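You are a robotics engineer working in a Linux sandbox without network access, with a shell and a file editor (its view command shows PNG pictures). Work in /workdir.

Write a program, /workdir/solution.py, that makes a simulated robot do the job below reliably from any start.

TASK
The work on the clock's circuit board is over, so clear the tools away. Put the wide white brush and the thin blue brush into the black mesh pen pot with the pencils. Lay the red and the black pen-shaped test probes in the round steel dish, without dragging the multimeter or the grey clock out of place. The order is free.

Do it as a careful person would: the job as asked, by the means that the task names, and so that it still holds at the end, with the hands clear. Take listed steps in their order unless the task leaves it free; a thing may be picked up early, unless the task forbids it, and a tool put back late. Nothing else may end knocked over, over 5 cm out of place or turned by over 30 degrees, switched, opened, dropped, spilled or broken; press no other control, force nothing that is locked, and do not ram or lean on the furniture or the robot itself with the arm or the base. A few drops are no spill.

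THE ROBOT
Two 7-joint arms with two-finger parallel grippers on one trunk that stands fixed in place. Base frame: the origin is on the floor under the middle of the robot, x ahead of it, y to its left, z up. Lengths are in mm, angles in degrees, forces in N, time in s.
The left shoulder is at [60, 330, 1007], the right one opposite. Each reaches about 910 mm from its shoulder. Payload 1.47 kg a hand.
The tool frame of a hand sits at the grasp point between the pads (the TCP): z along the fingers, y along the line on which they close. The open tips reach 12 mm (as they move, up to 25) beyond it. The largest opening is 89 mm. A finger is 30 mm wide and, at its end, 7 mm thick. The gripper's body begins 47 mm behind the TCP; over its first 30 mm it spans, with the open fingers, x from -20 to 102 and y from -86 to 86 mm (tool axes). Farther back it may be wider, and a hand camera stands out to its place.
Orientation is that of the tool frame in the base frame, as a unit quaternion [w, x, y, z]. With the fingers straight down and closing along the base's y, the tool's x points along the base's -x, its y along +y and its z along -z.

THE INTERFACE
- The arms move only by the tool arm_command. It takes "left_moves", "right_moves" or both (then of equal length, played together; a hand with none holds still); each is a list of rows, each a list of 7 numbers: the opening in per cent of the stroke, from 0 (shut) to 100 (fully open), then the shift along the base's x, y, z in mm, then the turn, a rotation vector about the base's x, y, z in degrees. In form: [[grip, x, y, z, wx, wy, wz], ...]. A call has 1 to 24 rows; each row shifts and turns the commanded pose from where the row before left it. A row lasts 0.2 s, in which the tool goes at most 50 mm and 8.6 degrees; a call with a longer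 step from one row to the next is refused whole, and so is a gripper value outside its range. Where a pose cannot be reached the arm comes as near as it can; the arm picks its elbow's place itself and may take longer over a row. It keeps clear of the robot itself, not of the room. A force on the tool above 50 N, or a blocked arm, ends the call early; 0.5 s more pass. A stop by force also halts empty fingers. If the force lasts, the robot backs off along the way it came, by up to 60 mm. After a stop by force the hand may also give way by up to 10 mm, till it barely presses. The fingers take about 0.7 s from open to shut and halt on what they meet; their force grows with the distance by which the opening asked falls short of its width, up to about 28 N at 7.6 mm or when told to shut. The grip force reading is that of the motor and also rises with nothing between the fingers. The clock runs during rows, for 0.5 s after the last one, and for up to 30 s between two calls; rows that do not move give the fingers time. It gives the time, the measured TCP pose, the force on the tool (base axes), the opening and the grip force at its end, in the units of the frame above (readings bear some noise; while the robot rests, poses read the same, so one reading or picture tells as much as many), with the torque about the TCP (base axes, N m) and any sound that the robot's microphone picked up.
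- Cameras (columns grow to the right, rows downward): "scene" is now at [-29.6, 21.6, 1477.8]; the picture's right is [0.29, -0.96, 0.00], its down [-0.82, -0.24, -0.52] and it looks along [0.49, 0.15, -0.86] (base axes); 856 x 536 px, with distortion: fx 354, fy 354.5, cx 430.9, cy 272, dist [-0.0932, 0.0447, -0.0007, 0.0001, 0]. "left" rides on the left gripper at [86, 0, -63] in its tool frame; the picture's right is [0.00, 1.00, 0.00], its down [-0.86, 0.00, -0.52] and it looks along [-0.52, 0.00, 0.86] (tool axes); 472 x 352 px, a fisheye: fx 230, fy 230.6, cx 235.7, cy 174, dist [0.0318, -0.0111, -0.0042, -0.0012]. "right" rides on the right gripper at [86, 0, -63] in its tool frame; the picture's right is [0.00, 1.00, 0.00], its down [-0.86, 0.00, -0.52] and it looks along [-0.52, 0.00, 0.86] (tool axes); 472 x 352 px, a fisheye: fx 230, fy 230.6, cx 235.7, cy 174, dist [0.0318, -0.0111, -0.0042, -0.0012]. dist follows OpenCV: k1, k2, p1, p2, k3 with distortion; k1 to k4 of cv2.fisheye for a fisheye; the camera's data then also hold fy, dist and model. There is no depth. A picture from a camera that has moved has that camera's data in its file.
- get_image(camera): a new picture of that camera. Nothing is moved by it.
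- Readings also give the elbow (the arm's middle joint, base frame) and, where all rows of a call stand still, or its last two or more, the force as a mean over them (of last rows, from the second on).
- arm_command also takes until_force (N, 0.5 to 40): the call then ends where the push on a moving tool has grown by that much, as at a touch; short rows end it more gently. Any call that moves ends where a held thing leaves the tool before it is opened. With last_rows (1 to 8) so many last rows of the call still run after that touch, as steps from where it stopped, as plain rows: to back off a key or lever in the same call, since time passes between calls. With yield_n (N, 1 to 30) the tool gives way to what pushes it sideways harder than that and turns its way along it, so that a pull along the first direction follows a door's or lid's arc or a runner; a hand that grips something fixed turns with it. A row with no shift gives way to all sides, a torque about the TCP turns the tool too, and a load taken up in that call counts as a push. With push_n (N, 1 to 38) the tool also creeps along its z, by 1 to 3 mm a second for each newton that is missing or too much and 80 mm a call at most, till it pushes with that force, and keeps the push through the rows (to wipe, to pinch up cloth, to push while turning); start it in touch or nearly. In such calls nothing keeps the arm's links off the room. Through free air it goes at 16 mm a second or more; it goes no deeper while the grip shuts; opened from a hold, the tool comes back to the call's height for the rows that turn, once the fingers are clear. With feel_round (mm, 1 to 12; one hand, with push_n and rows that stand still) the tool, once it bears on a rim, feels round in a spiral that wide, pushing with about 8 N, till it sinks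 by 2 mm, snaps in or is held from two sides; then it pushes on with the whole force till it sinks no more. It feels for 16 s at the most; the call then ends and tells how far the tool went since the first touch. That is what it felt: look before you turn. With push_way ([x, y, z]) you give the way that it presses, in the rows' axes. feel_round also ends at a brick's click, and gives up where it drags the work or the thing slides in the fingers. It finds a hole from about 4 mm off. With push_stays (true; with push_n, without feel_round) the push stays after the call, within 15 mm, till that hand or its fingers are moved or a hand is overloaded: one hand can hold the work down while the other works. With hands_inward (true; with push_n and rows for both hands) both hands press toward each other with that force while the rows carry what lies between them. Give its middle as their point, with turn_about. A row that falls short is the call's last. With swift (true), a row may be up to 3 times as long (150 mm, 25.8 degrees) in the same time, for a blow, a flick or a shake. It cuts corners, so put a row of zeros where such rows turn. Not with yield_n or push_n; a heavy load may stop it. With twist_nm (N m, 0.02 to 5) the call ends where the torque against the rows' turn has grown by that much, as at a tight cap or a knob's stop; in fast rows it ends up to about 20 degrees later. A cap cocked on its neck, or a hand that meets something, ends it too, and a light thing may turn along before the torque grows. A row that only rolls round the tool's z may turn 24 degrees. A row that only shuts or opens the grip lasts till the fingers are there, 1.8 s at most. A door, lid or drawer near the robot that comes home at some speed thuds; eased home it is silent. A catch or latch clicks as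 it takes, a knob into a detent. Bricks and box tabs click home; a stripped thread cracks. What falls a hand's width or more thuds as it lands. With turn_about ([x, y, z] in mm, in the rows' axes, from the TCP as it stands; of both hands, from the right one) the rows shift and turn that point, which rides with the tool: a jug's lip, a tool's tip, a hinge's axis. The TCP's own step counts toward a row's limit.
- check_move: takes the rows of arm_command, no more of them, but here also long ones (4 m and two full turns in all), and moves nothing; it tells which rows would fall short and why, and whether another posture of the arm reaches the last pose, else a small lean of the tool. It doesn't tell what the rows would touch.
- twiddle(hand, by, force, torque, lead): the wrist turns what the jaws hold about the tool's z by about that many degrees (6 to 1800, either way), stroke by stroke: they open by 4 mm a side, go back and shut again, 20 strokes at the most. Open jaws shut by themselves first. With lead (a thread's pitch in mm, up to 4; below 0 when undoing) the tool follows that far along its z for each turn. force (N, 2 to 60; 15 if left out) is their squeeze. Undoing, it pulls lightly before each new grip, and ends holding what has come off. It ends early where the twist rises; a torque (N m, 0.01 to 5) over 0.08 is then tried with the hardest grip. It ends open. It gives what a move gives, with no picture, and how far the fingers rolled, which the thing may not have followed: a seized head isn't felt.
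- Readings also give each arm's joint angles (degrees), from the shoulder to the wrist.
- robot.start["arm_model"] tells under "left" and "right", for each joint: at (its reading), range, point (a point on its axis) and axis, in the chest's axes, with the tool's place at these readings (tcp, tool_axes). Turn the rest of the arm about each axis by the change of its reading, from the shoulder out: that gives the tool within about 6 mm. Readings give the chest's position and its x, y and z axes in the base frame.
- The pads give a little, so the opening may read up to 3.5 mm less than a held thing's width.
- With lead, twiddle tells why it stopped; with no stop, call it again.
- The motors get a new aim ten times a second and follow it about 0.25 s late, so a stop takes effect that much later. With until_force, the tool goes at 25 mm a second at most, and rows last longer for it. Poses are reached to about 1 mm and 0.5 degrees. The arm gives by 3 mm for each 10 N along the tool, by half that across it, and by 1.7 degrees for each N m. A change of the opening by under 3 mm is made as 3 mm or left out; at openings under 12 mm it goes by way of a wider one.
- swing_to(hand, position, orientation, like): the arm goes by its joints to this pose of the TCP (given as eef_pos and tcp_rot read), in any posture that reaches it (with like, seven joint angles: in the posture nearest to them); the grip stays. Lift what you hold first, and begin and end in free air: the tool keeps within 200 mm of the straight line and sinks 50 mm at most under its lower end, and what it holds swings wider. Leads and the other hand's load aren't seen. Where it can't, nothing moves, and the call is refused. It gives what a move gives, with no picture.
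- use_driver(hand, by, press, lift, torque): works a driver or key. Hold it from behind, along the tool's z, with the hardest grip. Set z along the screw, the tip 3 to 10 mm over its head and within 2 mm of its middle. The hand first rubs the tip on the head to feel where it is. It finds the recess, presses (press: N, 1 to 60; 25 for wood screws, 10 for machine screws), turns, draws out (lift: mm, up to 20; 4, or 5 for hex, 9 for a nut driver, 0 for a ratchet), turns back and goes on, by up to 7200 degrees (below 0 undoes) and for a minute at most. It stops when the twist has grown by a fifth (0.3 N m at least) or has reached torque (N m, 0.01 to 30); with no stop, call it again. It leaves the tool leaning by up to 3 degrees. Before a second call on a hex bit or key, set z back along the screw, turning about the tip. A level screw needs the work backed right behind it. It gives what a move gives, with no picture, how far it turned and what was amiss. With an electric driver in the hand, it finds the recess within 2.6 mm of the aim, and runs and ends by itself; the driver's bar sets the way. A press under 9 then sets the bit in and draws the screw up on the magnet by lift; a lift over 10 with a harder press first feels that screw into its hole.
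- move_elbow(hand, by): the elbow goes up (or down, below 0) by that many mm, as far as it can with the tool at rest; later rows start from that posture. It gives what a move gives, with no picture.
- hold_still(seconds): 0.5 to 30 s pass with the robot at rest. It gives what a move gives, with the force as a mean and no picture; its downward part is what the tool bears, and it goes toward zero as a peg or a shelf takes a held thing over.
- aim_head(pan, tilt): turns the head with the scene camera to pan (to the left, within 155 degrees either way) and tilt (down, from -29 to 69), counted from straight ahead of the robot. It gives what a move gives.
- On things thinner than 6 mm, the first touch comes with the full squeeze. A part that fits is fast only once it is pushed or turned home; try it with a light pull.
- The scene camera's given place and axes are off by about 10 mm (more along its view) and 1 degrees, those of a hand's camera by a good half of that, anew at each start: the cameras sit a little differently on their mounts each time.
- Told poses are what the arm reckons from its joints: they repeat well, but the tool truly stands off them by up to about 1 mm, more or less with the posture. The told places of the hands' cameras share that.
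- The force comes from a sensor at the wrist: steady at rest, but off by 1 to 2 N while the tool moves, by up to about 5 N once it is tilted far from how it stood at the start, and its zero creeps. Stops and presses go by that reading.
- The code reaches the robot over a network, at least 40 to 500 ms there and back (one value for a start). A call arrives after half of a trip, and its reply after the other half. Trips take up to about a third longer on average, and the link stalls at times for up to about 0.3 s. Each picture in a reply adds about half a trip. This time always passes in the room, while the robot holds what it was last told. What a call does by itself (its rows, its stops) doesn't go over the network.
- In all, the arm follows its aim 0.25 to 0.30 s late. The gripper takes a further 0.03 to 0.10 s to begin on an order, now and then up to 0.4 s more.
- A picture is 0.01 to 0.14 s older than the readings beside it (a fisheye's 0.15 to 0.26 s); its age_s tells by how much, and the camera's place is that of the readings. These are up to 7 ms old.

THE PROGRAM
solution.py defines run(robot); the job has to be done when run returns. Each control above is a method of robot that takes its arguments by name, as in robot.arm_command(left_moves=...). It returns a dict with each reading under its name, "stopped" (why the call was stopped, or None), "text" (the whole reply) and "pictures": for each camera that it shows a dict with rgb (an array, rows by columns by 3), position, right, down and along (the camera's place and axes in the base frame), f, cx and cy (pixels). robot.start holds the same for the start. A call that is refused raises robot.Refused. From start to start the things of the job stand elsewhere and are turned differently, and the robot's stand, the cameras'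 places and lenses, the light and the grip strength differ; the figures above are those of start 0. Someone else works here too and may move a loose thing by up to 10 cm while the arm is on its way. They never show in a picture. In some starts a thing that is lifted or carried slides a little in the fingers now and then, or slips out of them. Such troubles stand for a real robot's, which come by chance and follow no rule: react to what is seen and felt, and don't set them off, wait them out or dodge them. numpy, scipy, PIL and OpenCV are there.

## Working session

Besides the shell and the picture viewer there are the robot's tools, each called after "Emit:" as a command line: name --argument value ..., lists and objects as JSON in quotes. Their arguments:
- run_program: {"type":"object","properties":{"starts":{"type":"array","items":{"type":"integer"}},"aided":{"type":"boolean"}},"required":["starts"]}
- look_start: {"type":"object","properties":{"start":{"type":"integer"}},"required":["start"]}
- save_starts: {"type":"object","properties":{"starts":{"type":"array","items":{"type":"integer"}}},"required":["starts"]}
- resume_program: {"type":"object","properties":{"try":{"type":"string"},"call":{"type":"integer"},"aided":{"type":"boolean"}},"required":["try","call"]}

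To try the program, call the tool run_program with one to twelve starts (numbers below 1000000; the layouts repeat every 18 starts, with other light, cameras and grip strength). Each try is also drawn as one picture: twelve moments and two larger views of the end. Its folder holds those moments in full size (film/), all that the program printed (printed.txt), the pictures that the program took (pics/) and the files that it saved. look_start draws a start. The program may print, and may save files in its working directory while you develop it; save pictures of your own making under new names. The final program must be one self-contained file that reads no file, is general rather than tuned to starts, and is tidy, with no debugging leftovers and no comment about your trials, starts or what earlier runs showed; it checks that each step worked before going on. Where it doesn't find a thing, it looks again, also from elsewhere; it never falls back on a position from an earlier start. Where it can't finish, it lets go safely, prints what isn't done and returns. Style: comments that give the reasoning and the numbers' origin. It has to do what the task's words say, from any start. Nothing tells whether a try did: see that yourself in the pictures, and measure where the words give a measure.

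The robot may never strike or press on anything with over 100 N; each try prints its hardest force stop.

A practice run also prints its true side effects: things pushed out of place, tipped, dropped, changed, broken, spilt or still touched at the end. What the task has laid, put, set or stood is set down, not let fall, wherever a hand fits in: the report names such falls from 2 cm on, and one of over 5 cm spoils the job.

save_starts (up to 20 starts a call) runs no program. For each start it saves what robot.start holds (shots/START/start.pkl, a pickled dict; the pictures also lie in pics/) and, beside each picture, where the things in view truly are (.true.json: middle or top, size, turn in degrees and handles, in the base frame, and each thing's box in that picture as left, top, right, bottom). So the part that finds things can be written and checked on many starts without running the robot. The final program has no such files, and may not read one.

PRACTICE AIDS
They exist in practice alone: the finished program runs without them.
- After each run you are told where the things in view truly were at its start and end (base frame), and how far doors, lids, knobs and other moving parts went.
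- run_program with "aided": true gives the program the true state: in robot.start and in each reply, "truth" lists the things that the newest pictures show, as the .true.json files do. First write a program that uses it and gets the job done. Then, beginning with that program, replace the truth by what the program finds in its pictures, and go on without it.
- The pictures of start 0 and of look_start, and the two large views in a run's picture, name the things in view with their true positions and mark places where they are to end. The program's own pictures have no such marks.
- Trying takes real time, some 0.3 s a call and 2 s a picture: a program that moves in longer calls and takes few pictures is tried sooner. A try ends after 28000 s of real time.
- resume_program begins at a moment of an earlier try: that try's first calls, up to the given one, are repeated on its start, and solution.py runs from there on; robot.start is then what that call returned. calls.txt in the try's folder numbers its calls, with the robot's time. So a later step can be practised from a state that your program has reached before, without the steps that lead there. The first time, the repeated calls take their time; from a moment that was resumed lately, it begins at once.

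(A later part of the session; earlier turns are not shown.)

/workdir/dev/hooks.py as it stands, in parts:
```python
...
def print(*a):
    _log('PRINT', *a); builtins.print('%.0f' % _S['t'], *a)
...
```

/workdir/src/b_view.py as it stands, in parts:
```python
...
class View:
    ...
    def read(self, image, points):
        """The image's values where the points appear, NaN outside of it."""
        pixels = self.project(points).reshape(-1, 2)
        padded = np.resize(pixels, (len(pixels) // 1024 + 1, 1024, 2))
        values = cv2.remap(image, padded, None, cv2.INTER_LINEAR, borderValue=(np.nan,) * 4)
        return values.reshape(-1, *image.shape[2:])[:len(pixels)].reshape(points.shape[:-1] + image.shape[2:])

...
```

```bash
cd /workdir && cat src/b_view.py src/c_find.py
```

```text
# ---------------------------------------------------------------------------------- pictures

class View:
    """One picture of a hand camera, with a map per colour of how well each pixel fits it."""

    def __init__(self, picture, tcp, tool, gap):
        self.picture, self.tcp, self.tool, self.gap = picture, tcp, tool, gap
        self.rgb = picture["rgb"].astype(np.float32)
        self.maps = {}
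        self.remount(np.zeros(6))

    def remount(self, mount):
        """Correct the told place of the camera by a shift and a turn in its own axes."""
        told = np.array([self.picture[k] for k in ("right", "down", "along")])
        self.position = self.picture["position"] + mount[:3] @ told
        self.axes = Rotation.from_rotvec(mount[3:6], degrees=True).as_matrix() @ told

    def project(self, points):
        p = self.picture
        x = ((points - self.position) @ self.axes.T).astype(np.float32)
        r = np.hypot(x[..., 0], x[..., 1]) + 1e-6
        angle = np.minimum(np.arctan2(r, x[..., 2]), 1.6)
        scale = angle * np.polyval(np.float32([*p["dist"][3::-1], 1]), angle * angle) / r
        return x[..., :2] * scale[..., None] * np.float32([p["f"], p["fy"]]) + np.float32([p["cx"], p["cy"]])

    def on_plane(self, pixels, z):
        p = self.picture
        lens = np.array([[p["f"], 0, p["cx"]], [0, p["fy"], p["cy"]], [0, 0, 1]])
        xy = cv2.fisheye.undistortPoints(pixels.reshape(-1, 1, 2).astype(float), lens, np.array(p["dist"], float))
        rays = np.c_[xy[:, 0], np.ones(len(xy))] @ self.axes
        return self.position + rays * ((z - self.position[2]) / rays[:, 2:])

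    def usable(self):
        """1 where the picture shows the room, NaN on the own hand and on the lens's dim rim."""
        rows, columns = self.rgb.shape[:2]
        hidden = np.zeros((rows, columns), np.uint8)
        steps = np.array(list(product(np.linspace(0, 1, 4), repeat=3)))
        for low, high in hand_boxes(self.gap)[:-2]:
            pixels = self.project(self.tcp + (low + steps * (high - low)) @ self.tool.T)
            cv2.fillConvexPoly(hidden, cv2.convexHull(pixels.astype(np.int32)), 1)
        hidden = cv2.dilate(hidden, np.ones((9, 9), np.uint8))
        v, u = np.ogrid[:rows, :columns]
        rim = np.hypot(u - self.picture["cx"], v - self.picture["cy"]) > 1.03 * self.picture["f"]
        return np.where((hidden > 0) | rim, np.nan, 1).astype(np.float32)

    def read(self, image, points):
        """The image's values where the points appear, NaN outside of it."""
        pixels = self.project(points).reshape(-1, 2)
        padded = np.resize(pixels, (len(pixels) // 1024 + 1, 1024, 2))
        values = cv2.remap(image, padded, None, cv2.INTER_LINEAR, borderValue=(np.nan,) * 4)
        return values.reshape(-1, *image.shape[2:])[:len(pixels)].reshape(points.shape[:-1] + image.shape[2:])

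    def sample(self, colour, points):
        return self.read(self.maps[colour], points)

    def tones(self, gains):
        """Brightness, brightness without the mat's thin white lines, and excess of blue."""
        rgb = blur(self.rgb * gains, 0.9)
        light = rgb.mean(2)
        ground = blur(cv2.morphologyEx(light, cv2.MORPH_OPEN, np.ones((7, 7))), 1.0)
        return light, ground, rgb[..., 2] - rgb[..., :2].mean(2)

    def classify(self, palette):
        """Colours are judged against the mat's, which takes out the light and the colour cast."""
        r, g, b = np.log(blur(self.rgb * palette.gains, 0.6) + 4).transpose(2, 0, 1)
        light, ground, blue = self.tones(palette.gains)
        usable = self.usable()
        # Black plastic is as dark as the mat, but has only half of its blue tinge: 0 on the mat
        # and on its lines, about 1 on the plastic, 2 on anything plain grey or white.
        dull = (palette.tinge(light, ground) - blue) / (0.11 * ground + 1)
        spots = self.read(np.dstack([ground, dull]) * usable[..., None], palette.spots)
        matlike = np.abs(spots[:, 1]) < 0.5
        level = np.median(spots[matlike, 0]) if matlike.sum() > 300 else palette.level
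        maps = {"red": ramp(r - g, 0.3, 0.7) * ramp(r - b, 0.2, 0.5),
                "blue": ramp(b - r, 0.42, 0.75) * ramp(g - r, 0.0, 0.12),
                "yellow": ramp(g - b, 0.12, 0.35) * ramp(r - g, -0.05, 0.03) * ramp(r - g, 0.75, 0.55),
                "green": ramp(g - r, 0.12, 0.35) * ramp(g - b, -0.05, 0.05),
                "white": (ramp(light / level, 1.0, 1.8) * ramp(np.abs(r - b - 0.08), 0.3, 0.18)
                          * np.maximum(ramp(dull, 0.8, 1.4), ramp(light / level, 2.8, 3.4))),
                "glint": ramp(light / (ground + 1), 1.1, 1.8),
                "dull": np.clip(dull, -0.5, 1.5),
                "not mat": np.clip(dull, -0.5, 1.2),
                "light": np.log(blur(self.rgb.mean(2), 0.6) + 10)}
        coloured = np.maximum.reduce([maps[c] for c in ("red", "yellow", "green")])
        maps["black"] = maps["not mat"] * (1 - coloured) * ramp(ground / level, 2.8, 2.0)
        maps["dark"] = maps["not mat"] * ramp(light / level, 3.0, 1.8)
        maps["mat"] = blur(ramp(np.abs(dull), 0.7, 0.3) * ramp(ground / level, 1.9, 1.5), 1.0)
        self.maps = {name: (image * usable).astype(np.float32) for name, image in maps.items()}

    def disc(self, centre, radius):
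        """The pixels that a level disc covers."""
        outline = self.project(centre + radius * heading(np.arange(0, 360, 10.0)))
        return cv2.fillPoly(np.zeros(self.rgb.shape[:2], np.uint8), [outline.astype(np.int32)], 1) > 0

    def mark_dark(self, spot, where=Ellipsis):
        """On steel the black probe is told by being darker than what is round it, not by its tinge."""
        light = np.log(blur(self.rgb.max(2), 0.8) + 10)
        size = 2 * int(11 * self.picture["f"] / norm(spot - self.position)) + 3
        # Opening takes the highlight off the probe, closing then takes the probe off the steel.
        light = cv2.morphologyEx(light, cv2.MORPH_OPEN, np.ones((5, 5)))
        steel = cv2.morphologyEx(light, cv2.MORPH_CLOSE, cv2.getStructuringElement(cv2.MORPH_ELLIPSE, (size, size)))
        dark = ramp(steel - light, 0.08, 0.4) * (1 - self.maps["red"])
        self.maps["black"][where] = self.maps["not mat"][where] = dark[where]

    def mark_dish(self, dish):
        """The dish's wall is a dark band itself, so nothing is concluded there."""
        whole = self.disc(dish + UP * DISH_HEIGHT, DISH_RADIUS + 3) | self.disc(dish, DISH_FLOOR_RADIUS + 6)
        self.maps["black"][whole] = self.maps["not mat"][whole] = np.nan
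        floor = self.disc(dish + UP * DISH_FLOOR, DISH_FLOOR_RADIUS - 2)
        self.mark_dark(dish, floor & self.disc(dish + UP * DISH_HEIGHT, DISH_RADIUS - 3))


class Palette:
    """How the mat looks to one camera, learnt from the desk's middle, most of which it covers."""

    def __init__(self, views, spots):
        self.spots = spots
        seen = np.vstack([v.read(blur(v.rgb, 1.5) * v.usable()[..., None], spots) for v in views])
        seen = seen[np.isfinite(seen[:, 1])]
        dark = seen[seen[:, 1] < np.percentile(seen[:, 1], 60)]
        chroma = np.log((dark[:, ::2] + 1) / (dark[:, 1:2] + 1))
        # Among the dark things the mat is the bluer cluster.
        blueness = chroma[:, 1] - chroma[:, 0]
        middle = np.median(chroma[blueness > np.percentile(blueness, 55)], 0)
        for _ in range(5):
            middle = chroma[norm(chroma - middle) < 0.05].mean(0)
        # With the mat's log(R/G) at -0.08 and its log(B/G) at 0.19, white things come out white.
        self.gains = np.exp([-0.08 - middle[0], 0, 0.19 - middle[1]]).astype(np.float32)
        tones = np.vstack([v.read(np.dstack(v.tones(self.gains)) * v.usable()[..., None], spots) for v in views])
        light, ground, blue = tones[np.isfinite(tones[:, 0])].T
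        self.level = np.median(ground[np.abs(blue / (ground + 1) - 0.25) < 0.05])
        self.weights = np.array([0.24, 0.1, 0.0])
        for width in (0.07, 0.05, 0.05):
            mat = (np.abs(blue - self.tinge(light, ground)) < width * (ground + 5)) & (ground < 1.5 * self.level)
            terms = np.c_[ground, light - ground, np.ones_like(light)]
            self.weights = np.linalg.lstsq(terms[mat], blue[mat], rcond=None)[0]

    def tinge(self, light, ground):
        """The excess of blue that the mat would have at this brightness."""
        a, b, c = self.weights.astype(np.float32)
        return a * ground + b * (light - ground) + c


def match_patches(views, plane, reach):
    """Pixel pairs that show the same bit of pattern, found on views laid flat onto the plane."""
    half, flat, pairs = 20, [], []
    for view in views:
        grey = view.read(np.log(view.rgb.mean(2) + 20) * view.usable(), plane)
        steep = norm(plane - view.position) < 1.6 * (view.position[2] - plane[0, 0, 2])
        good = (np.isfinite(grey) & steep).astype(np.uint8)
        grey = np.nan_to_num(grey, nan=np.nanmean(grey))
        good = cv2.erode(good, np.ones((2 * half + 1,) * 2, np.uint8), borderValue=0)
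        good[:half + reach] = good[-half - reach - 1:] = good[:, :half + reach] = good[:, -half - reach - 1:] = 0
        flat.append((blur(grey, 0.8) - blur(grey, 4), good))
    for i, j in combinations(range(len(views)), 2):
        corners = cv2.goodFeaturesToTrack(flat[i][0], 80, 0.01, 18, mask=flat[i][1] & flat[j][1], blockSize=15)
        found = []
        for u, v in [] if corners is None else corners[:, 0].astype(int):
            wide = half + reach
            fit = cv2.matchTemplate(flat[j][0][v - wide:v + wide + 1, u - wide:u + wide + 1],
                                    flat[i][0][v - half:v + half + 1, u - half:u + half + 1], cv2.TM_CCOEFF_NORMED)
            _, best, _, (du, dv) = cv2.minMaxLoc(fit)
            if best > 0.7 and 0 < min(du, dv) and max(du, dv) < 2 * reach:
                peak = [d - reach + (a - c) / (2 * (a - 2 * b + c) - 1e-9)
                        for d, (a, b, c) in ((dv, fit[dv - 1:dv + 2, du]), (du, fit[dv, du - 1:du + 2]))]
                found.append((plane[v, u], plane[v, u] + [*peak, 0]))
        if found:
            here, there = np.array(found).transpose(1, 0, 2)
            pairs.append((views[i], views[i].project(here), views[j], views[j].project(there)))
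    return pairs


def calibrate(views, xs, ys, floor):
    """The camera's mount and the mat's height at which all views agree on the mat's pattern.

    Returns both, and the median disagreement that is left (infinite with too few matches).
    """
    def errors(x):
        for view in views:
            view.remount(x)
        apart = [(a.on_plane(pa, x[6]) - b.on_plane(pb, x[6]))[:, :2].ravel() for a, pa, b, pb in pairs]
        # The mount is off by some 5 mm and half a degree, as the description has it.
        return np.concatenate(apart + [x[:3] / 5, x[3:6] / 0.5])

    x = np.r_[np.zeros(6), floor]
    for reach, noise in ((26, 1.5), (6, 0.6)):
        for view in views:
            view.remount(x)
        pairs = match_patches(views, grid(xs, ys, x[6]), reach)
        if sum(len(pair[1]) for pair in pairs) < 25:
            return np.zeros(6), floor, np.inf
        x = least_squares(errors, x, loss="cauchy", f_scale=noise).x
    return x[:6], x[6], np.median(norm(errors(x)[:-6].reshape(-1, 2)))


# ---------------------------------------------------------------------------------- finding things

NOT_BESIDE = {"black": "not mat"}     # black only tells where plain mat lies on both sides


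def seen_by(views, colour, points):
    """One row of samples per view."""
    return np.array([view.sample(colour, points) for view in views])


def stick_scores(shape, views, centres, axes):
    """For each pose, how much more the parts show their colours than their flanks do.

    Returns the scores and, per pose, in how many views the whole stick is seen (a fraction).
    """
    total, weight, trust = 0.0, 0.0, 1.0
    sideways = [unit(np.cross(axes, centres - view.position)) for view in views]
    # Colour bleeds by a pixel or two, hence the flanks lie three pixels outside.
    margins = [3 * norm(centres.mean(0) - view.position) / view.picture["f"] for view in views]
    for part, (start, end, half, colour) in enumerate(shape.parts):
        along = np.linspace(start, end, int((end - start) / 4) + 2)
        line = centres[:, None] + along[:, None] * axes[:, None]
        points = [line[:, :, None] + np.c_[[0, -0.9 * half, 0.9 * half, -half - margin, half + margin]] * side[:, None, None]
                  for side, margin in zip(sideways, margins)]
        values = np.array([np.concatenate([view.sample(colour, p[:, :, :3]),
                                           view.sample(NOT_BESIDE.get(colour, colour), p[:, :, 3:])], -1)
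                           for view, p in zip(views, points)])
        seen = np.isfinite(values).all(-1)
        sums = np.where(seen[..., None], values, 0).sum(2)
        # The weaker edge and the stronger flank count: so the score peaks on the centre line, and
        # the border of a broad thing scores nothing.
        ridge = (0.6 * sums[..., 0] + 0.4 * sums[..., 1:3].min(-1)
                 - 0.75 * sums[..., 3:].max(-1) - 0.25 * sums[..., 3:].min(-1))
        total = total + ridge.sum(0) * (end - start) / len(along)
        weight = weight + seen.sum((0, 2)) * (end - start) / len(along)
        if part in shape.telling:
            trust = trust * (0.4 + 0.6 * ramp((ridge.sum(0) + 0.3) / (seen.sum((0, 2)) + 1), 0, 0.3))
    length = sum(end - start for start, end, _, _ in shape.parts)
    cover = weight / length
    for start, end, colour in shape.gaps:
        line = centres[:, None] + np.linspace(start, end, 5)[:, None] * axes[:, None]
        total = total - 0.6 * (end - start) * np.nansum(seen_by(views, colour, line), (0, 2)) / 5
    # What is mostly hidden must not win on the strength of a few pixels.
    return trust * total / (length * np.maximum(cover, 0.5 * len(views))), cover


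def refine(guess, views, directions, spread, floor=-np.inf, slide=True):
    """Move both ends of a stick along the given directions till it fits best (cross-entropy search)."""
    shape, random = guess.shape, np.random.default_rng(0)
    directions = np.array(directions, float)
    ends = guess.line()[[0, -1]]

    def poses(x):
        moved = ends + x[:, 1:].reshape(len(x), 2, -1) @ directions
        moved[..., 2] = np.maximum(moved[..., 2], floor + shape.half_height)
        axes = unit(moved[:, 1] - moved[:, 0])
        return moved.mean(1) + x[:, :1] * axes, axes

    mean = np.zeros(1 + 2 * len(directions))
    scatter = spread ** 2 * np.diag([4.0 if slide else 1e-6] + [1.0] * (len(mean) - 1))
    for _ in range(5 + 2 * len(mean)):
        x = mean + random.standard_normal((70, len(mean))) @ np.linalg.cholesky(scatter).T
        steps = x[np.argsort(stick_scores(shape, views, *poses(x))[0])[-12:]] - mean
        mean, scatter = mean + steps.mean(0), 0.6 * steps.T @ steps / len(steps) + 0.3 * scatter
    centre, axis = poses(mean[None])
    return Stick(shape, centre[0], axis[0], stick_scores(shape, views, centre, axis)[0][0])


def best_of(shape, views, centres, axes, count):
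    """The best of many poses, leaving out those that nearly repeat a better one."""
    scores = np.concatenate([stick_scores(shape, views, centres[i:i + 500], axes[i:i + 500])[0]
                             for i in range(0, len(centres), 500)])
    sticks = []
    for i in np.argsort(-scores)[:60 * count]:
        stick = Stick(shape, centres[i], axes[i], scores[i])
        if len(sticks) < count and all(stick.apart(other) > 15 for other in sticks):
            sticks.append(stick)
    return sticks


def find_lying(shape, views, floor, xs, ys):
    """Search a grid of 2 mm for a stick that lies on the mat or on the clutter."""
    start, end, half, colour = shape.parts[0]
    u = grid(*[np.arange(-(end - start) / 2 - 8, (end - start) / 2 + 9, 2.0)] * 2, 0)
    u -= u.mean((0, 1))
    centres, axes = [], []
    for height in (shape.half_height, 16, 28, 40):
        plane = grid(xs, ys, floor + height)
        flat, beside = [(np.nansum(v, 0) / np.maximum(np.isfinite(v).sum(0), 0.5 * len(views))).astype(np.float32)
                        for v in (seen_by(views, c, plane) for c in (colour, NOT_BESIDE.get(colour, colour)))]
        best, angles = np.full(flat.shape, -1.0), np.zeros(flat.shape)
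        for angle in range(0, 180, 6):
            along, across = np.abs(u @ heading(angle)) < (end - start) / 2, u @ heading(angle + 90)
            bands = [along * np.exp(-((across - offset) / width) ** 2)
                     for offset, width in ((0, 0.7 * half + 1), (half + 5.5, 2), (-half - 5.5, 2))]
            middle, left, right = [cv2.filter2D(image, -1, band / band.sum())
                                   for image, band in zip((flat, beside, beside), bands)]
            ridge = middle - np.maximum(left, right)
            angles[ridge > best] = angle
            best = np.maximum(best, ridge)
        peaks = np.argwhere(best == cv2.dilate(best, np.ones((7, 7))))
        for i, j in sorted(peaks, key=lambda peak: -best[tuple(peak)])[:8]:
            for sign, shift, slope in product((1, -1), (-24, -12, 0, 12, 24), (-0.2, 0, 0.2) if height > 10 else (0,)):
                axes.append(unit(sign * heading(angles[i, j]) + slope * UP))
                centres.append(plane[i, j] + (shift - (start + end) / 2) * axes[-1])
    best = max((settle(guess, views, floor) for guess in best_of(shape, views, np.array(centres), np.array(axes), 3)),
               key=lambda stick: stick.score)
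    # The line is the easy part; where the stick ends on it, and which way it points, is tried anew.
    line = best.at(np.arange(-40.0, 41, 4))
    again = [settle(best_of(shape, views, line, np.tile(sign * best.axis, (len(line), 1)), 1)[0], views, floor)
             for sign in (1, -1)]
    return max(again + [best], key=lambda stick: stick.score)


def settle(guess, views, floor):
    """Refine a guess both as lying flat on the mat, which is far likelier, and as raised off it."""
    shape, across = guess.shape, unit(np.cross(UP, guess.axis))
    flat = Stick(shape, np.r_[guess.centre[:2], floor + shape.half_height], np.cross(across, UP))
    flat, raised = refine(flat, views, [across], 3), refine(guess, views, [across, UP], 4, floor)
    return raised if 0.88 * raised.score > flat.score else flat


def find_standing(shape, views, pot):
    """Search the poses in which a stick stands on the pot's floor and leans on or in its rim."""
    spots = np.vstack([heading(np.arange(0, 360, step)) * r for r, step in ((34, 12), (24, 20), (12, 45))])
    feet = np.repeat(pot + spots + UP * (POT_FLOOR + 2), len(spots), 0)
    axes = unit(np.tile(pot + spots + UP * POT_HEIGHT, (len(spots), 1)) - feet)
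    found = [refine(guess, views, np.eye(3)[:2], 3, slide=len(shape.parts) > 1)
             for guess in best_of(shape, views, feet + shape.half_length * axes, axes, 3)]
    return max(found, key=lambda stick: stick.score)


def find_raised(shape, views, spot):
    """Search the space above a spot for a stick in any direction, as across or against the pot."""
    start, end, _, colour = shape.parts[0]
    space = spot + np.vstack([grid(*[np.arange(-140, 141, 4)] * 2, z).reshape(-1, 3) for z in range(10, 160, 4)])
    # Only points on the stick show its colour in all views; lines are drawn through pairs of them.
    samples = seen_by(views, colour, space)
    points = space[np.argsort(np.where(np.isnan(samples), -0.4, -samples).max(0) - mean_seen(samples, 0))[:150]]
    first, second = np.random.default_rng(0).choice(points, (2, 400))
    axes = unit(second - first + 1e-3)
    support = (norm(np.cross(points - first[:, None], axes[:, None])) < 5).sum(1)
    poses = [(first[i] + sign * axes[i] * (shift - (start + end) / 2), sign * axes[i])
             for i, sign, shift in product(np.argsort(-support)[:40], (1, -1), range(-60, 61, 12))]
    guesses = best_of(shape, views, *map(np.array, zip(*poses)), 2)
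    return max((refine(guess, views, frame(guess.axis, heading(20.0) + UP).T[:2], 3) for guess in guesses),
               key=lambda stick: stick.score)


def best_place(score, spots, step):
    """The best of the spots, climbed from the four best apart to a third of a millimetre."""
    values, results = score(spots), []
    for _ in range(4):
        place, fine = spots[np.argmax(values)], step
        values[norm(spots - place) < 4 * step] = -np.inf
        while fine > 0.4:
            fine /= 2
            near = place + grid(*[np.arange(-2, 3) * fine] * 2, 0).reshape(-1, 3)
            scores = score(near)
            place = near[np.argmax(scores)]
        results.append((scores.max(), place))
    return max(results, key=lambda result: result[0])


def rings(views, colour, spots, radii, height):
    """Samples on circles round each spot, by view, spot, bearing and radius."""
    offsets = heading(np.arange(0, 360, 12.0))[:, None] * np.array(radii, float)[:, None] + UP * height
    return seen_by(views, colour, spots[:, None, None] + offsets)


def share(values):
    """The mean over views and bearings, lessened where under half of them are in view."""
    return np.nansum(values, (0, 2)) / np.maximum(np.isfinite(values).sum((0, 2)), 0.5 * values[:, 0].size)


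def find_pot(views, floor, xs, ys):
    """The mesh is all but transparent; the solid floor disc and the wire of the rim are not.

    Their contrast is capped, so that it has to be there all round. The green pencil, which shows
    within 25 mm of the pot's middle from any side, tells it from other round things.
    """
    green = [cv2.dilate(blur(np.nan_to_num(view.maps["green"]), 1), np.ones((41, 41))) for view in views]

    def score(spots):
        disc = rings(views, "dark", spots, (20, POT_RADIUS - 5, POT_RADIUS + 4), POT_FLOOR)
        rim = rings(views, "dark", spots, (POT_RADIUS - 5, POT_RADIUS - 0.5, POT_RADIUS + 4), POT_HEIGHT)
        contrasts = disc[..., :2].mean(-1) - disc[..., 2], rim[..., 1] - rim[..., ::2].mean(-1)
        pencil = mean_seen(np.array([view.read(image, spots + UP * 70) for view, image in zip(views, green)]), 0)
        return sum(share(np.tanh(1.5 * contrast)) for contrast in contrasts) * (0.15 + 0.35 * ramp(pencil, 0, 0.4))
    return best_place(score, grid(xs, ys, floor).reshape(-1, 3), xs[1] - xs[0])


def find_dish(views, floor, xs, ys):
    """Steel mirrors the room, so it may be bright or dark; but it is never as blue as the mat."""
    def score(spots):
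        rim = rings(views, "dull", spots, (DISH_RADIUS - 12, DISH_RADIUS - 3, DISH_RADIUS + 3), DISH_HEIGHT)
        edge = rings(views, "light", spots, (DISH_RADIUS - 1.5, DISH_RADIUS + 1.5), DISH_HEIGHT)
        return (0.5 * share(rim[..., :2].mean(-1) - rim[..., 2])
                + 0.5 * share(np.minimum(np.abs(edge[..., 0] - edge[..., 1]), 0.6)))
    return best_place(score, grid(xs, ys, floor).reshape(-1, 3), xs[1] - xs[0])


def clutter_heights(views, floor, xs, ys, without=None):
    """How high things may stand on each cell: a point through which a view sees the mat is empty.

    Cells that fewer than two views show are NaN. One stick may be left out of the clutter.
    """
    images = [view.maps["mat"].copy() for view in views]
    for view, image in zip(views, images if without else []):
        ends = view.project(without.line()[[0, -1]]).round().astype(int).tolist()
        width = (2 * without.shape.half_width + 3) * view.picture["f"] / norm(without.centre - view.position)
        cv2.line(image, *ends, 1.0, int(width) + 4)
    heights = np.zeros((len(xs), len(ys)))
    for height in np.arange(4.0, CLUTTER_HEIGHT + 1, 4.0):
        plane = grid(xs, ys, floor + height - 2)
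        heights[np.max([np.nan_to_num(view.read(image, plane)) for view, image in zip(views, images)], 0) < 0.6] = height
    heights[np.isfinite(seen_by(views, "mat", grid(xs, ys, floor + 20))).sum(0) < 2] = np.nan
    return heights
```

```bash
cd /workdir && cat dev/hooks.py dev/lg.sh dev/pv.py dev/rn.py dev/ed.py build.py; ls dev
```

```text
# ==== DEV HOOKS
import builtins, pickle, time, traceback
np.set_printoptions(suppress=True, precision=1, linewidth=250)
_S = {'n': 0, 'truth': {}, 't': 0, 'save': True}
def _log(*a):
    with open('log.txt', 'a') as f: builtins.print('%5.0f' % _S['t'], *a, file=f)
def print(*a):
    _log('PRINT', *a); builtins.print('%.0f' % _S['t'], *a)
def _st(s): return 'None' if s is None else f'{s.shape.name} {s.centre} {np.round(s.axis*100).astype(int)} sc {s.score:.2f}'
def _wrap(cls, name, fmt):
    f = getattr(cls, name)
    def g(self, *a, **k):
        t = time.time()
        try: r = f(self, *a, **k)
        except Setback as e:
            _log(name, 'SETBACK', e); raise
        m = fmt(self, r, *a, **k)
        if m is not None: _log(name, m, '(%.0fs)' % (time.time() - t))
        return r
    setattr(cls, name, g)
_note = Arm.note
def _n(self, reply):
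    _note(self, reply); _S['t'] = reply.get('t', 0); self.reply = reply
Arm.note = _n
class _R:
    def __init__(s, r): s.r = r
    def __getattr__(s, k): return getattr(s.r, k)
    def get_image(s, camera):
        r = s.r.get_image(camera=camera); _S['truth'] = r.get('truth') or []; return r
def _look(self, v):
    p = dict(v.picture); p.update(cam=self.side, truth=_S['truth'], mount=self.mount, held=None if not self.held else (self.held.shape.name, self.held.centre, self.held.axis),
                                  state={k: x for k, x in self.reply.items() if k not in ('pictures', 'truth', 'text')})
    pickle.dump(p, open(f"p{_S['n']:03d}_{self.side}.pkl", 'wb')); _S['n'] += 1
    T = [(t['name'][:6], t['centre'], t.get('yaw'), t.get('tilt')) for t in _S['truth'] if any(w in t['name'] for w in ('probe', 'brush', 'pot', 'dish', 'multim', 'pencil'))]
    new = [t for t in T if t not in _S.setdefault('seen', [])]; _S['seen'] += new
    return f"p{_S['n']-1:03d} {self.side} cam {v.position} " + ' '.join(f"{n}{np.int32(c).tolist()}y{y:.0f}t{tl}" for n, c, y, tl in new)
_wrap(Arm, 'look', _look)
_a = lambda s: f"{s.side} {s.position} q {np.int32(s.joints)} gap {s.gap} F {s.reply[s.side+'_contact_force']} {s.stopped or ''} {s.reply.get('sound') or ''}"
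_wrap(Arm, 'follow', lambda s, r, *a, **k: _a(s))
_wrap(Arm, 'feel', lambda s, r, p, *a: f"to {p} " + _a(s)[:130])
_wrap(Arm, 'swing', lambda s, r, q: None if r and np.abs(q - s.joints).max() < 12 else f"{r} want {np.int32(q)} " + _a(s))
_wrap(Arm, 'jaws', lambda s, r, g: _a(s) if g < 80 else None)
_wrap(Arm, 'can_follow', lambda s, r, p: None if r else 'NO')
_wrap(Job, 'find_home', lambda s, r, h, v, *a: f"{h} {r} {getattr(s.desk, h)} sc {_S.get('bp', 0):.2f} n{len(v)} " + (' '.join(_st(s.desk.sticks.get(p)) for p in PENCILS) if h == 'pot' and len(v) > 1 else ''))
_wrap(Job, 'find_stick', lambda s, r, sh, *a: _st(r) + (f' home {s.is_home(r)}' if r else ' ' + sh.name))
_wrap(Job, 'choose_grip', lambda s, r, pl, st, home, *a: f"{pl.arm.side} {home} " + ('NONE' if r is None else f"grip {r.cost:.0f} s {(r.position-st.centre)@st.axis:.0f} {r.position} z {np.round(r.tool[:,2]*100)} x {np.round(r.tool[:,0]*100)} q {np.int32(r.above)}"))
_wrap(Job, 'see_in_hand', lambda s, r, arm, v: f"{arm.held.centre} {np.round(arm.held.axis*100)} world " + _st(arm.held_stick()))
_wrap(Job, 'pick_up', lambda s, r, arm, *a: f"held {arm.held.centre} {np.round(arm.held.axis*100)}")
_wrap(Job, 'lower', lambda s, r, arm, pose, home, **k: f"{r} cost {pose.cost:.0f} z {np.round(pose.tool[:,2]*100)} x {np.round(pose.tool[:,0]*100)} off {arm.position-pose.position} " + _st(arm.held_stick()))
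_wrap(Job, 'survey', lambda s, r: f"floor {s.desk.floor:.1f} edges {s.desk.front} {s.desk.right} {s.desk.left}")
_init = Job.__init__
def _i(self, robot): _init(self, robot); _S['job'] = self
Job.__init__ = _i
def _dump():
    J = _S['job']; d = J.desk
    pickle.dump(dict(desk={k: v for k, v in d.__dict__.items() if k not in ('field', 'sticks')}, sticks={k.name: (v.centre, v.axis) for k, v in d.sticks.items()},
                     arms={h: dict(joints=a.joints, position=a.position, tool=a.tool, gap=a.gap, held=a.held and (a.held.shape.name, a.held.centre, a.held.axis)) for h, a in J.arms.items()}), open('s%04d.pkl' % _S['t'], 'wb'))
def _pre(name):
    f = getattr(Job, name)
    def g(self, *a, **k): _dump(); return f(self, *a, **k)
    setattr(Job, name, g)
for _x in ('put_away', 'hover', 'recover'): _pre(_x)
_wrap(Job, 'carry', lambda s, r, arm, way: 'clear %.0f elbow %s' % (s.planners[arm.side].body_clearance(arm.joints[None])[0], arm.reply[arm.side + '_elbow']))
_bp, _cal, _rf = best_place, calibrate, refine
def best_place(*a):
    r = _bp(*a); _S['bp'] = r[0]; return r
def calibrate(*a):
    r = _cal(*a); _log('calib', np.round(r[0], 2).tolist(), '%.1f %.2f' % r[1:]); return r
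def refine(g, v, d, spread, *a, **k):
    r = _rf(g, v, d, spread, *a, **k)
    if spread == 2.5 or abs(norm(d[0]) - .4) < .01: _log('  seen', _st(r), 'apart %.1f' % r.apart(g))
    return r
_run = run
def run(robot):
    t = time.time()
    try: _run(_R(robot))
    except Exception:
        _log(traceback.format_exc()); raise
    _log('END real %.0f' % (time.time() - t))
#!/bin/bash
# lg.sh run from to [width]
awk -v a=$2 -v b=$3 '$1+0>=a && $1+0<=b' /workdir/runs/$1/log.txt | grep -v "look p.*\]  (" | sed -E 's/ \([0-9]+s\)$//; s/ +/ /g; s/\[ /[/g; s/stopped in row [0-9]+ \((left|right) hand\)://; s/yellow pencil.*//; s/ q \[[^]]*\]//' | cut -c1-${4:-170}
# usage: pv.py run out scale cols n1 n2 ...   (tiles the saved pkl pictures)
import sys,glob,pickle,cv2,numpy as np
run,out,sc,cols=sys.argv[1],sys.argv[2],float(sys.argv[3]),int(sys.argv[4])
d=glob.glob(f'/workdir/runs/{run}*')[0] if '_' not in run else f'/workdir/runs/{run}'
ims=[]
for n in sys.argv[5:]:
    p=pickle.load(open(glob.glob(f'{d}/p{int(n):03d}_*.pkl')[0],'rb'))
    im=cv2.resize(p['rgb'],None,fx=sc,fy=sc,interpolation=cv2.INTER_CUBIC if sc>1 else cv2.INTER_AREA)[...,::-1].copy()
    cv2.putText(im,n,(4,16),0,.55,(0,255,255),2); ims.append(im)
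while len(ims)%cols: ims.append(ims[0]*0)
cv2.imwrite('/workdir/v/'+out,np.vstack([np.hstack(ims[i:i+cols]) for i in range(0,len(ims),cols)]))
import sys,glob,pickle,os,time,re; sys.path.insert(0,'/workdir/dev')
for f in sorted(glob.glob('/workdir/src/[a-z]_*.py')): exec(compile(open(f).read(),f,'exec'))
np.set_printoptions(suppress=True,precision=2,linewidth=220)
def save(f,im): cv2.imwrite('/workdir/v/'+f,np.ascontiguousarray(np.clip(np.nan_to_num(im),0,255).astype(np.uint8)[...,::-1]))
def tile(ims,cols):
    ims=list(ims)
    while len(ims)%cols: ims.append(ims[0]*0)
    return np.vstack([np.hstack(ims[i:i+cols]) for i in range(0,len(ims),cols)])
def g3(m,a=255,b=0): return np.dstack([np.nan_to_num(m*a+b,nan=90),np.nan_to_num(m*a+b),np.nan_to_num(m*a+b)])
def st(s): return 'None' if s is None else f'{s.shape.name} {np.round(s.centre,1)} {np.round(s.axis*100).astype(int)} sc {s.score:.2f}'
class Run:
    def __init__(s,name):
        s.d=glob.glob(f'/workdir/runs/{name}*')[0] if '_' not in name else f'/workdir/runs/{name}'
        s.files=sorted(glob.glob(s.d+'/p[0-9]*.pkl')); s.log=open(s.d+'/log.txt').read()
        s.floor=float(re.search(r'survey floor ([\d.]+)',s.log).group(1)); s.pal={}; s.mount={}
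        s.nsurvey=len(re.findall(r'look p',s.log[:s.log.index('survey floor')]))
        for h in('right','left'):
            mine=[i for i,f in enumerate(s.files) if h in f]; later=[i for i in mine if i>=s.nsurvey]
            s.mount[h]=s.p(later[0])['mount'] if later else np.zeros(6)
            V=[s.raw(i) for i in mine if i<s.nsurvey]
            s.pal[h]=Palette(V,grid(np.arange(490,800,3),np.arange(-260,580,3),s.floor).reshape(-1,3))
    def p(s,i): return pickle.load(open(s.files[i],'rb'))
    def raw(s,i):
        p=s.p(i); t=p['state'];h=p['cam']; q=t[h+'_tcp_rot']
        v=View(p,np.array(t[h+'_eef_pos']),Rotation.from_quat([*q[1:],q[0]]).as_matrix(),t[h+'_finger_gap']); v.remount(s.mount[h]); return v
    def v(s,i):
        v=s.raw(i); v.classify(s.pal[v.picture['cam']]); return v
    def truth(s,i,name): return [t for t in s.p(i)['truth'] if name in t['name']]
def crop(v,im,c,half=60,sc=3):
    u=v.project(np.array(c,float)); M=np.float32([[sc,0,half*sc-u[0]*sc],[0,sc,half*sc-u[1]*sc]])
    return cv2.warpAffine(np.nan_to_num(im).astype(np.float32),M,(2*half*sc,)*2,flags=cv2.INTER_CUBIC)
def sub(f,a,b):
    f='/workdir/'+f; s=open(f).read(); assert s.count(a)==1,(f,a,s.count(a)); open(f,'w').write(s.replace(a,b))
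def between(f,a,b,new):
    f='/workdir/'+f; s=open(f).read(); assert s.count(a)==1,(f,a,s.count(a)); i=s.index(a); j=s.index(b,i+1) if b else len(s); open(f,'w').write(s[:i]+new+s[j:])
import glob,sys
s=''.join(open(f).read() for f in sorted(glob.glob('/workdir/src/[a-z]_*.py')))
if 'final' not in sys.argv: s+=open('/workdir/dev/hooks.py').read()
for a in sys.argv[1:]:
    if a.endswith('.py'): s+=open(a).read()
open('/workdir/solution.py','w').write(s); compile(s,'solution.py','exec'); print(len(s.splitlines()),'lines')
base.py
bk.py
cal2.pkl
calib.pkl
calib.py
cam.py
data.py
e2.py
e3.py
e4.py
ed.py
hooks.py
kin.py
lg.sh
off.py
pv.py
quiet.py
rn.py
t1.py
t10.py
t11.py
t12.py
t2.py
t3.py
t4.py
t5.py
t6.py
t7.py
t8.py
t9.py
u1.py
u2.py
u3.py
u4.py
u5.py
u6.py
```

```bash
cd /workdir && grep -n "PRINT\|choose_grip" runs/010_start10/log.txt | cut -c1-170 | head -70
```

```text
29:  115 choose_grip left dish grip 2 s -6 [730.9 579.6 778.5] z [   7.    2. -100.] x [-23.  97.   0.] q [-20  56   0  50   0  69  82] (3s)
66:  199 choose_grip left dish grip 148 s -6 [607.1 328.7 777.3] z [   0.    0. -100.] x [   4. -100.    0.] q [  0  21   0 107   0  51 -87] (4s)
73:  220 PRINT Setback: something is in the way to the red probe.
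84:  258 choose_grip left dish grip 148 s -13 [606.7 336.1 778.3] z [  -0.    7. -100.] x [   3. -100.   -7.] q [  0  21   0 107  -5  52 -84] (4s)
95:  284 PRINT Setback: something is in the way to the red probe.
106:  322 choose_grip left dish grip 146 s 2 [607.4 320.6 777.3] z [   0.    0. -100.] x [   4. -100.    0.] q [  0  21   0 107   0  51 -86] (4s)
113:  342 PRINT Setback: something is in the way to the red probe.
129:  402 choose_grip left dish grip 150 s 8 [607.6 313.5 779.1] z [ -0.  14. -99.] x [  3. -99. -14.] q [  4  21   0 106  -9  53 -77] (5s)
136:  423 PRINT Setback: something is in the way to the red probe.
147:  463 choose_grip left dish grip 151 s -22 [606.5 343.3 777.3] z [   0.    0. -100.] x [   3. -100.    0.] q [ -1  21   0 107   0  51 -89] (4s)
158:  488 PRINT Setback: something is in the way to the red probe.
169:  526 choose_grip left dish grip 158 s -28 [606.3 350.6 779.1] z [  0. -14. -99.] x [  3. -99.  14.] q [ -4  21   0 106  10  52 -99] (5s)
180:  552 PRINT Setback: something is in the way to the red probe.
200:  636 choose_grip left dish grip 166 s -36 [605.9 358.4 779.1] z [  0. -14. -99.] x [  3. -99.  14.] q [  -5   21    0  106   10   52 -100] (5s)
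201:  636 choose_grip left mat grip 174 s -35 [605.9 357.4 777.3] z [   0.    0. -100.] x [   3. -100.    0.] q [ -2  21   0 107   0  51 -91] (4s)
202:  652 choose_grip right mat NONE (0s)
213:  669 PRINT Setback: something is in the way to the red probe.
233:  752 choose_grip left dish grip 182 s -42 [605.4 365.5 780.2] z [  1. -24. -97.] x [  3. -97.  24.] q [  -8   22    0  105   17   55 -106] (4s)
234:  752 choose_grip left mat grip 195 s -43 [605.3 366.7 780.2] z [  1. -24. -97.] x [ -3.  97. -24.] q [ -8  22   0 105  17  55  73] (4s)
235:  767 choose_grip right mat NONE (0s)
246:  783 PRINT Setback: something is in the way to the red probe.
266:  870 choose_grip left dish NONE (4s)
267:  870 choose_grip left mat NONE (4s)
268:  884 choose_grip right mat NONE (0s)
269:  884 PRINT Setback: no way to take the red probe.
280:  923 choose_grip right pot grip 32 s 62 [ 484.2 -103.7  780.8] z [ 24.  -2. -97.] x [  2. 100.  -2.] q [ 30   3   0 134 -15  31 -46] (3s)
295:  952 PRINT Setback: the fingers missed the blue brush.
301:  971 choose_grip right pot NONE (1s)
302:  971 choose_grip right mat grip 7 s -19 [490.1 -23.9 777.3] z [  -0.    0. -100.] x [ -2. 100.   0.] q [ 35  17   0 112   0  49 -55] (1s)
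317:  998 PRINT Setback: the fingers missed the blue brush.
323: 1019 choose_grip right pot NONE (2s)
324: 1019 choose_grip right mat grip 2 s -9 [490.4 -33.  777.5] z [   0.   -2. -100.] x [-19.  98.  -2.] q [ 34  17   0 112  -1  50 -65] (2s)
339: 1048 PRINT Setback: the fingers missed the blue brush.
345: 1069 choose_grip right pot NONE (2s)
346: 1069 choose_grip right mat grip 8 s -1 [496.7 -40.7 779.2] z [  3. -14. -99.] x [-21.  97. -14.] q [ 36  19   0 109  -9  55 -60] (3s)
361: 1099 PRINT Setback: the fingers missed the blue brush.
367: 1120 choose_grip right pot NONE (2s)
368: 1120 choose_grip right mat grip 17 s -29 [502.  -12.7 777.4] z [  -0.   -1. -100.] x [  5. 100.  -1.] q [ 35  20   0 107   0  51 -50] (2s)
383: 1149 PRINT Setback: the fingers missed the blue brush.
389: 1170 choose_grip right pot NONE (2s)
390: 1170 choose_grip right mat grip 8 s -20 [496.6 -20.8 778.4] z [  -0.   -8. -100.] x [ 6. 99. -8.] q [ 36  20   0 106  -4  55 -47] (2s)
405: 1200 PRINT Setback: the fingers missed the blue brush.
411: 1220 choose_grip right pot NONE (2s)
412: 1220 choose_grip right mat grip 19 s -29 [494.5 -12.2 778.4] z [   7.   -1. -100.] x [  9. 100.  -0.] q [ 37  17   0 112  -3  46 -45] (2s)
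427: 1250 PRINT Setback: the blue brush slipped out of the fingers.
433: 1271 choose_grip right pot NONE (2s)
434: 1271 choose_grip right mat grip 30 s -39 [497.8  -2.4 777.3] z [  -0.   -0. -100.] x [  5. 100.  -0.] q [ 36  21   0 107   0  51 -49] (2s)
449: 1299 PRINT Setback: the fingers missed the blue brush.
455: 1320 choose_grip right pot NONE (2s)
456: 1320 choose_grip right mat grip 36 s -13 [500.  -29.3 780.2] z [ -1. -25. -97.] x [  5.  97. -25.] q [ 38  25   0  99 -11  65 -42] (2s)
471: 1350 PRINT Setback: the fingers missed the blue brush.
476: 1369 choose_grip right pot grip 19 s 49 [579.5 160.9 784.3] z [ 36.   8. -93.] x [ 92. -16.  35.] q [ 46  41   0  80 -18  41  66] (2s)
512: 1480 PRINT Not done: the red probe is not in the dish.
513: 1480 PRINT Not done: the blue brush is not in the pot.
```

```bash
cd /workdir && for r in 008_start0 009_start1 009_start3 009_start4 009_start5 009_start6 010_start7 010_start8 010_start9 010_start10; do echo == $r; python - <<EOF
import re
L=open('runs/$r/log.txt').read().splitlines()
for i,l in enumerate(L):
    if ' jaws right' in l and i>0 and (' feel ' in L[i-1] or ' follow ' in L[i-1]) :
        # find last feel
        j=i-1
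        while ' feel ' not in L[j] and j>i-5: j-=1
        if ' feel ' not in L[j]: continue
        g=[x for x in L[:i] if 'choose_grip right' in x]
        def z(s): 
            m=re.search(r'right \[([^\]]*)\]',s); return float(m.group(1).split()[2])
        def gap(s): return float(re.search(r'gap ([\d.]+)',s).group(1))
        def F(s): return re.search(r'F (\[[^\]]*\])',s).group(1)
        if gap(L[j])>15 and gap(L[j])<25 and z(L[j])<800:
            m=re.search(r' s (-?\d+).* z (\[[^\]]*\])',g[-1])
            print(l[:5],'touch',z(L[j]),F(L[j]),'pre',z(L[i-1]),F(L[i-1]),'-> z',z(l),'gap',gap(l),F(l),'s',m and m.group(1),m and m.group(2), 'STOP' if 'stop' in l else '', [x[:60] for x in L[i+1:i+4] if 'SETBACK' in x][:1])
EOF
done
```

```text
== 008_start0
  302 touch 778.9 [0.0, -0.3, 0.9] pre 778.8 [0.6, -0.2, 0.6] -> z 779.1 gap 5.3 [0.5, -0.1, 0.9] s 46 [  -7.    0. -100.]  []
== 009_start1
  276 touch 778.1 [0.2, -0.5, 0.4] pre 778.2 [-0.1, -0.5, 0.2] -> z 778.2 gap 6.1 [-0.3, -0.6, 0.1] s 50 [   0.    0. -100.]  []
== 009_start3
  550 touch 780.1 [-0.5, -0.4, 0.7] pre 780.1 [-0.2, -0.4, 0.6] -> z 781.2 gap 5.3 [0.4, -0.5, 2.5] s 64 [  0.  14. -99.]  []
== 009_start4
  281 touch 778.6 [0.4, 0.0, 0.6] pre 778.6 [0.5, -0.1, 0.2] -> z 779.4 gap 5.1 [0.4, -0.2, 0.1] s 54 [   0.    0. -100.]  []
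== 009_start5
  302 touch 779.0 [0.2, -0.3, 0.0] pre 779.1 [0.1, 0.0, -0.3] -> z 780.3 gap 5.1 [0.1, -0.1, -0.5] s 49 [   7.   -1. -100.]  []
== 009_start6
  297 touch 778.5 [0.0, 0.2, 0.5] pre 778.5 [0.0, -0.1, 0.2] -> z 782.8 gap 0.0 [-0.2, 0.0, 1.5] s 54 [   0.    0. -100.] STOP ['  298 pick_up SETBACK the fingers missed the blue brush']
  342 touch 778.3 [-0.2, 0.0, 0.7] pre 778.3 [-0.2, 0.2, 0.4] -> z 781.5 gap 6.0 [0.2, -1.6, 4.9] s 50 [   0.    0. -100.] STOP []
  408 touch 778.3 [-0.2, 0.0, 0.6] pre 778.3 [-0.3, 0.2, 0.4] -> z 779.7 gap 4.8 [0.0, 0.2, 0.5] s 54 [   0.    0. -100.]  []
  476 touch 778.4 [-0.2, 0.0, 0.4] pre 778.4 [-0.4, 0.1, 0.0] -> z 778.5 gap 6.0 [-0.5, 0.1, 0.0] s 54 [   0.    0. -100.]  ['  485 follow SETBACK the blue brush slipped out of the finge']
== 010_start7
  425 touch 778.1 [-0.2, -0.6, 0.9] pre 779.2 [-0.2, -0.7, 0.4] -> z 782.2 gap 0.0 [-0.2, -0.7, 5.0] s 54 [   0.    0. -100.]  ['  427 pick_up SETBACK the fingers missed the blue brush']
  471 touch 778.1 [-0.2, -0.8, 0.7] pre 779.2 [-0.2, -0.7, 0.3] -> z 779.6 gap 4.8 [0.1, -0.7, 1.6] s 46 [   0.    0. -100.]  []
== 010_start8
  635 touch 778.7 [-0.5, -0.4, 0.3] pre 780.0 [-0.9, -0.5, -0.1] -> z 780.7 gap 5.6 [-1.2, -0.4, 2.5] s 62 [  -0.   -1. -100.] STOP ['  646 follow SETBACK the blue brush slipped out of the finge']
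  693 touch 778.7 [-0.9, -0.2, 0.5] pre 779.6 [-0.9, -0.2, 0.0] -> z 782.9 gap 0.0 [-0.8, -0.5, 4.4] s 42 [   0.    1. -100.]  ['  695 pick_up SETBACK the fingers missed the blue brush']
  742 touch 778.6 [-0.8, -0.1, 0.7] pre 779.7 [-0.7, -0.2, 0.1] -> z 782.9 gap 0.0 [-0.1, 0.1, 3.8] s 54 [  -0.   -0. -100.]  ['  744 pick_up SETBACK the fingers missed the blue brush']
  792 touch 778.8 [-1.1, -0.2, 0.8] pre 779.7 [-0.8, -0.4, 0.3] -> z 783.6 gap 0.0 [-0.6, -0.4, 5.6] s 38 [   1.    2. -100.]  ['  794 pick_up SETBACK the fingers missed the blue brush']
  843 touch 779.7 [-1.0, -0.9, 0.8] pre 781.1 [-0.8, -0.7, -0.1] -> z 783.7 gap 0.0 [-0.4, -0.7, 4.8] s 50 [  -5.    5. -100.]  ['  845 pick_up SETBACK the fingers missed the blue brush']
  891 touch 778.7 [-0.7, -0.7, 0.5] pre 780.1 [-1.1, -0.5, -0.1] -> z 780.9 gap 5.2 [-1.4, -0.5, 1.8] s 62 [   0.    1. -100.]  ['  896 follow SETBACK the blue brush slipped out of the finge']
  942 touch 779.4 [-1.1, -0.5, 0.7] pre 780.5 [-1.5, -0.6, 0.1] -> z 780.8 gap 4.9 [-1.1, -0.7, 1.3] s 59 [  -3.   -6. -100.]  []
== 010_start9
  316 touch 780.3 [0.6, -0.4, 0.3] pre 781.4 [0.4, -0.4, 0.0] -> z 781.4 gap 4.9 [0.5, -0.4, -0.1] s -21 [ -3. -14. -99.]  []
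  373 touch 778.5 [0.6, -0.4, 0.4] pre 779.6 [0.5, -0.4, -0.2] -> z 782.7 gap 0.0 [1.4, -0.4, 3.6] s 54 [   1.   -1. -100.]  ['  374 pick_up SETBACK the fingers missed the blue brush']
  420 touch 778.6 [0.4, -0.5, 0.4] pre 779.8 [0.4, -0.5, -0.1] -> z 779.8 gap 5.1 [0.3, -0.5, 0.1] s 46 [   1.   -1. -100.]  []
== 010_start10
  950 touch 781.1 [-0.7, -0.6, 1.4] pre 781.9 [-0.7, -0.6, 0.3] -> z 782.3 gap 0.0 [-0.7, -0.6, 1.0] s 62 [ 24.  -2. -97.]  ['  952 pick_up SETBACK the fingers missed the blue brush']
  996 touch 778.1 [-0.5, 0.5, -0.1] pre 779.2 [-0.2, 0.3, -0.6] -> z 782.2 gap 0.0 [-0.8, -0.2, 5.3] s -19 [  -0.    0. -100.]  ['  998 pick_up SETBACK the fingers missed the blue brush']
 1046 touch 778.4 [-0.2, 0.6, 0.0] pre 779.5 [-0.5, 0.3, -0.4] -> z 782.3 gap 0.0 [-1.1, 0.0, 4.7] s -9 [   0.   -2. -100.]  [' 1048 pick_up SETBACK the fingers missed the blue brush']
 1097 touch 780.0 [-1.0, 0.1, -0.1] pre 781.4 [-0.8, 0.3, -0.7] -> z 784.6 gap 0.0 [-0.4, 0.3, -0.2] s -1 [  3. -14. -99.] STOP [' 1099 pick_up SETBACK the fingers missed the blue brush']
 1147 touch 778.4 [-0.4, 0.1, 0.1] pre 779.3 [-0.4, 0.4, -0.4] -> z 781.6 gap 0.0 [-0.7, 1.1, 3.6] s -29 [  -0.   -1. -100.]  [' 1149 pick_up SETBACK the fingers missed the blue brush']
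 1198 touch 779.5 [-0.6, -0.1, -0.5] pre 780.3 [-0.5, 0.2, -0.6] -> z 782.6 gap 0.0 [0.1, -0.3, 3.7] s -20 [  -0.   -8. -100.]  [' 1200 pick_up SETBACK the fingers missed the blue brush']
 1248 touch 779.1 [-0.1, 0.4, 0.8] pre 779.8 [-0.7, 0.3, 0.1] -> z 781.9 gap 6.1 [0.1, 0.0, 2.2] s -29 [   7.   -1. -100.] STOP [' 1250 follow SETBACK the blue brush slipped out of the finge']
 1298 touch 778.3 [-0.3, 0.2, 0.1] pre 779.1 [-0.7, 0.4, -0.3] -> z 781.6 gap 0.0 [0.0, 0.3, 3.8] s -39 [  -0.   -0. -100.]  [' 1299 pick_up SETBACK the fingers missed the blue brush']
 1348 touch 781.3 [-0.7, 0.4, -0.2] pre 782.1 [-0.7, 0.8, -0.4] -> z 784.5 gap 0.0 [-0.9, 1.1, 3.8] s -13 [ -1. -25. -97.]  [' 1350 pick_up SETBACK the fingers missed the blue brush']
```

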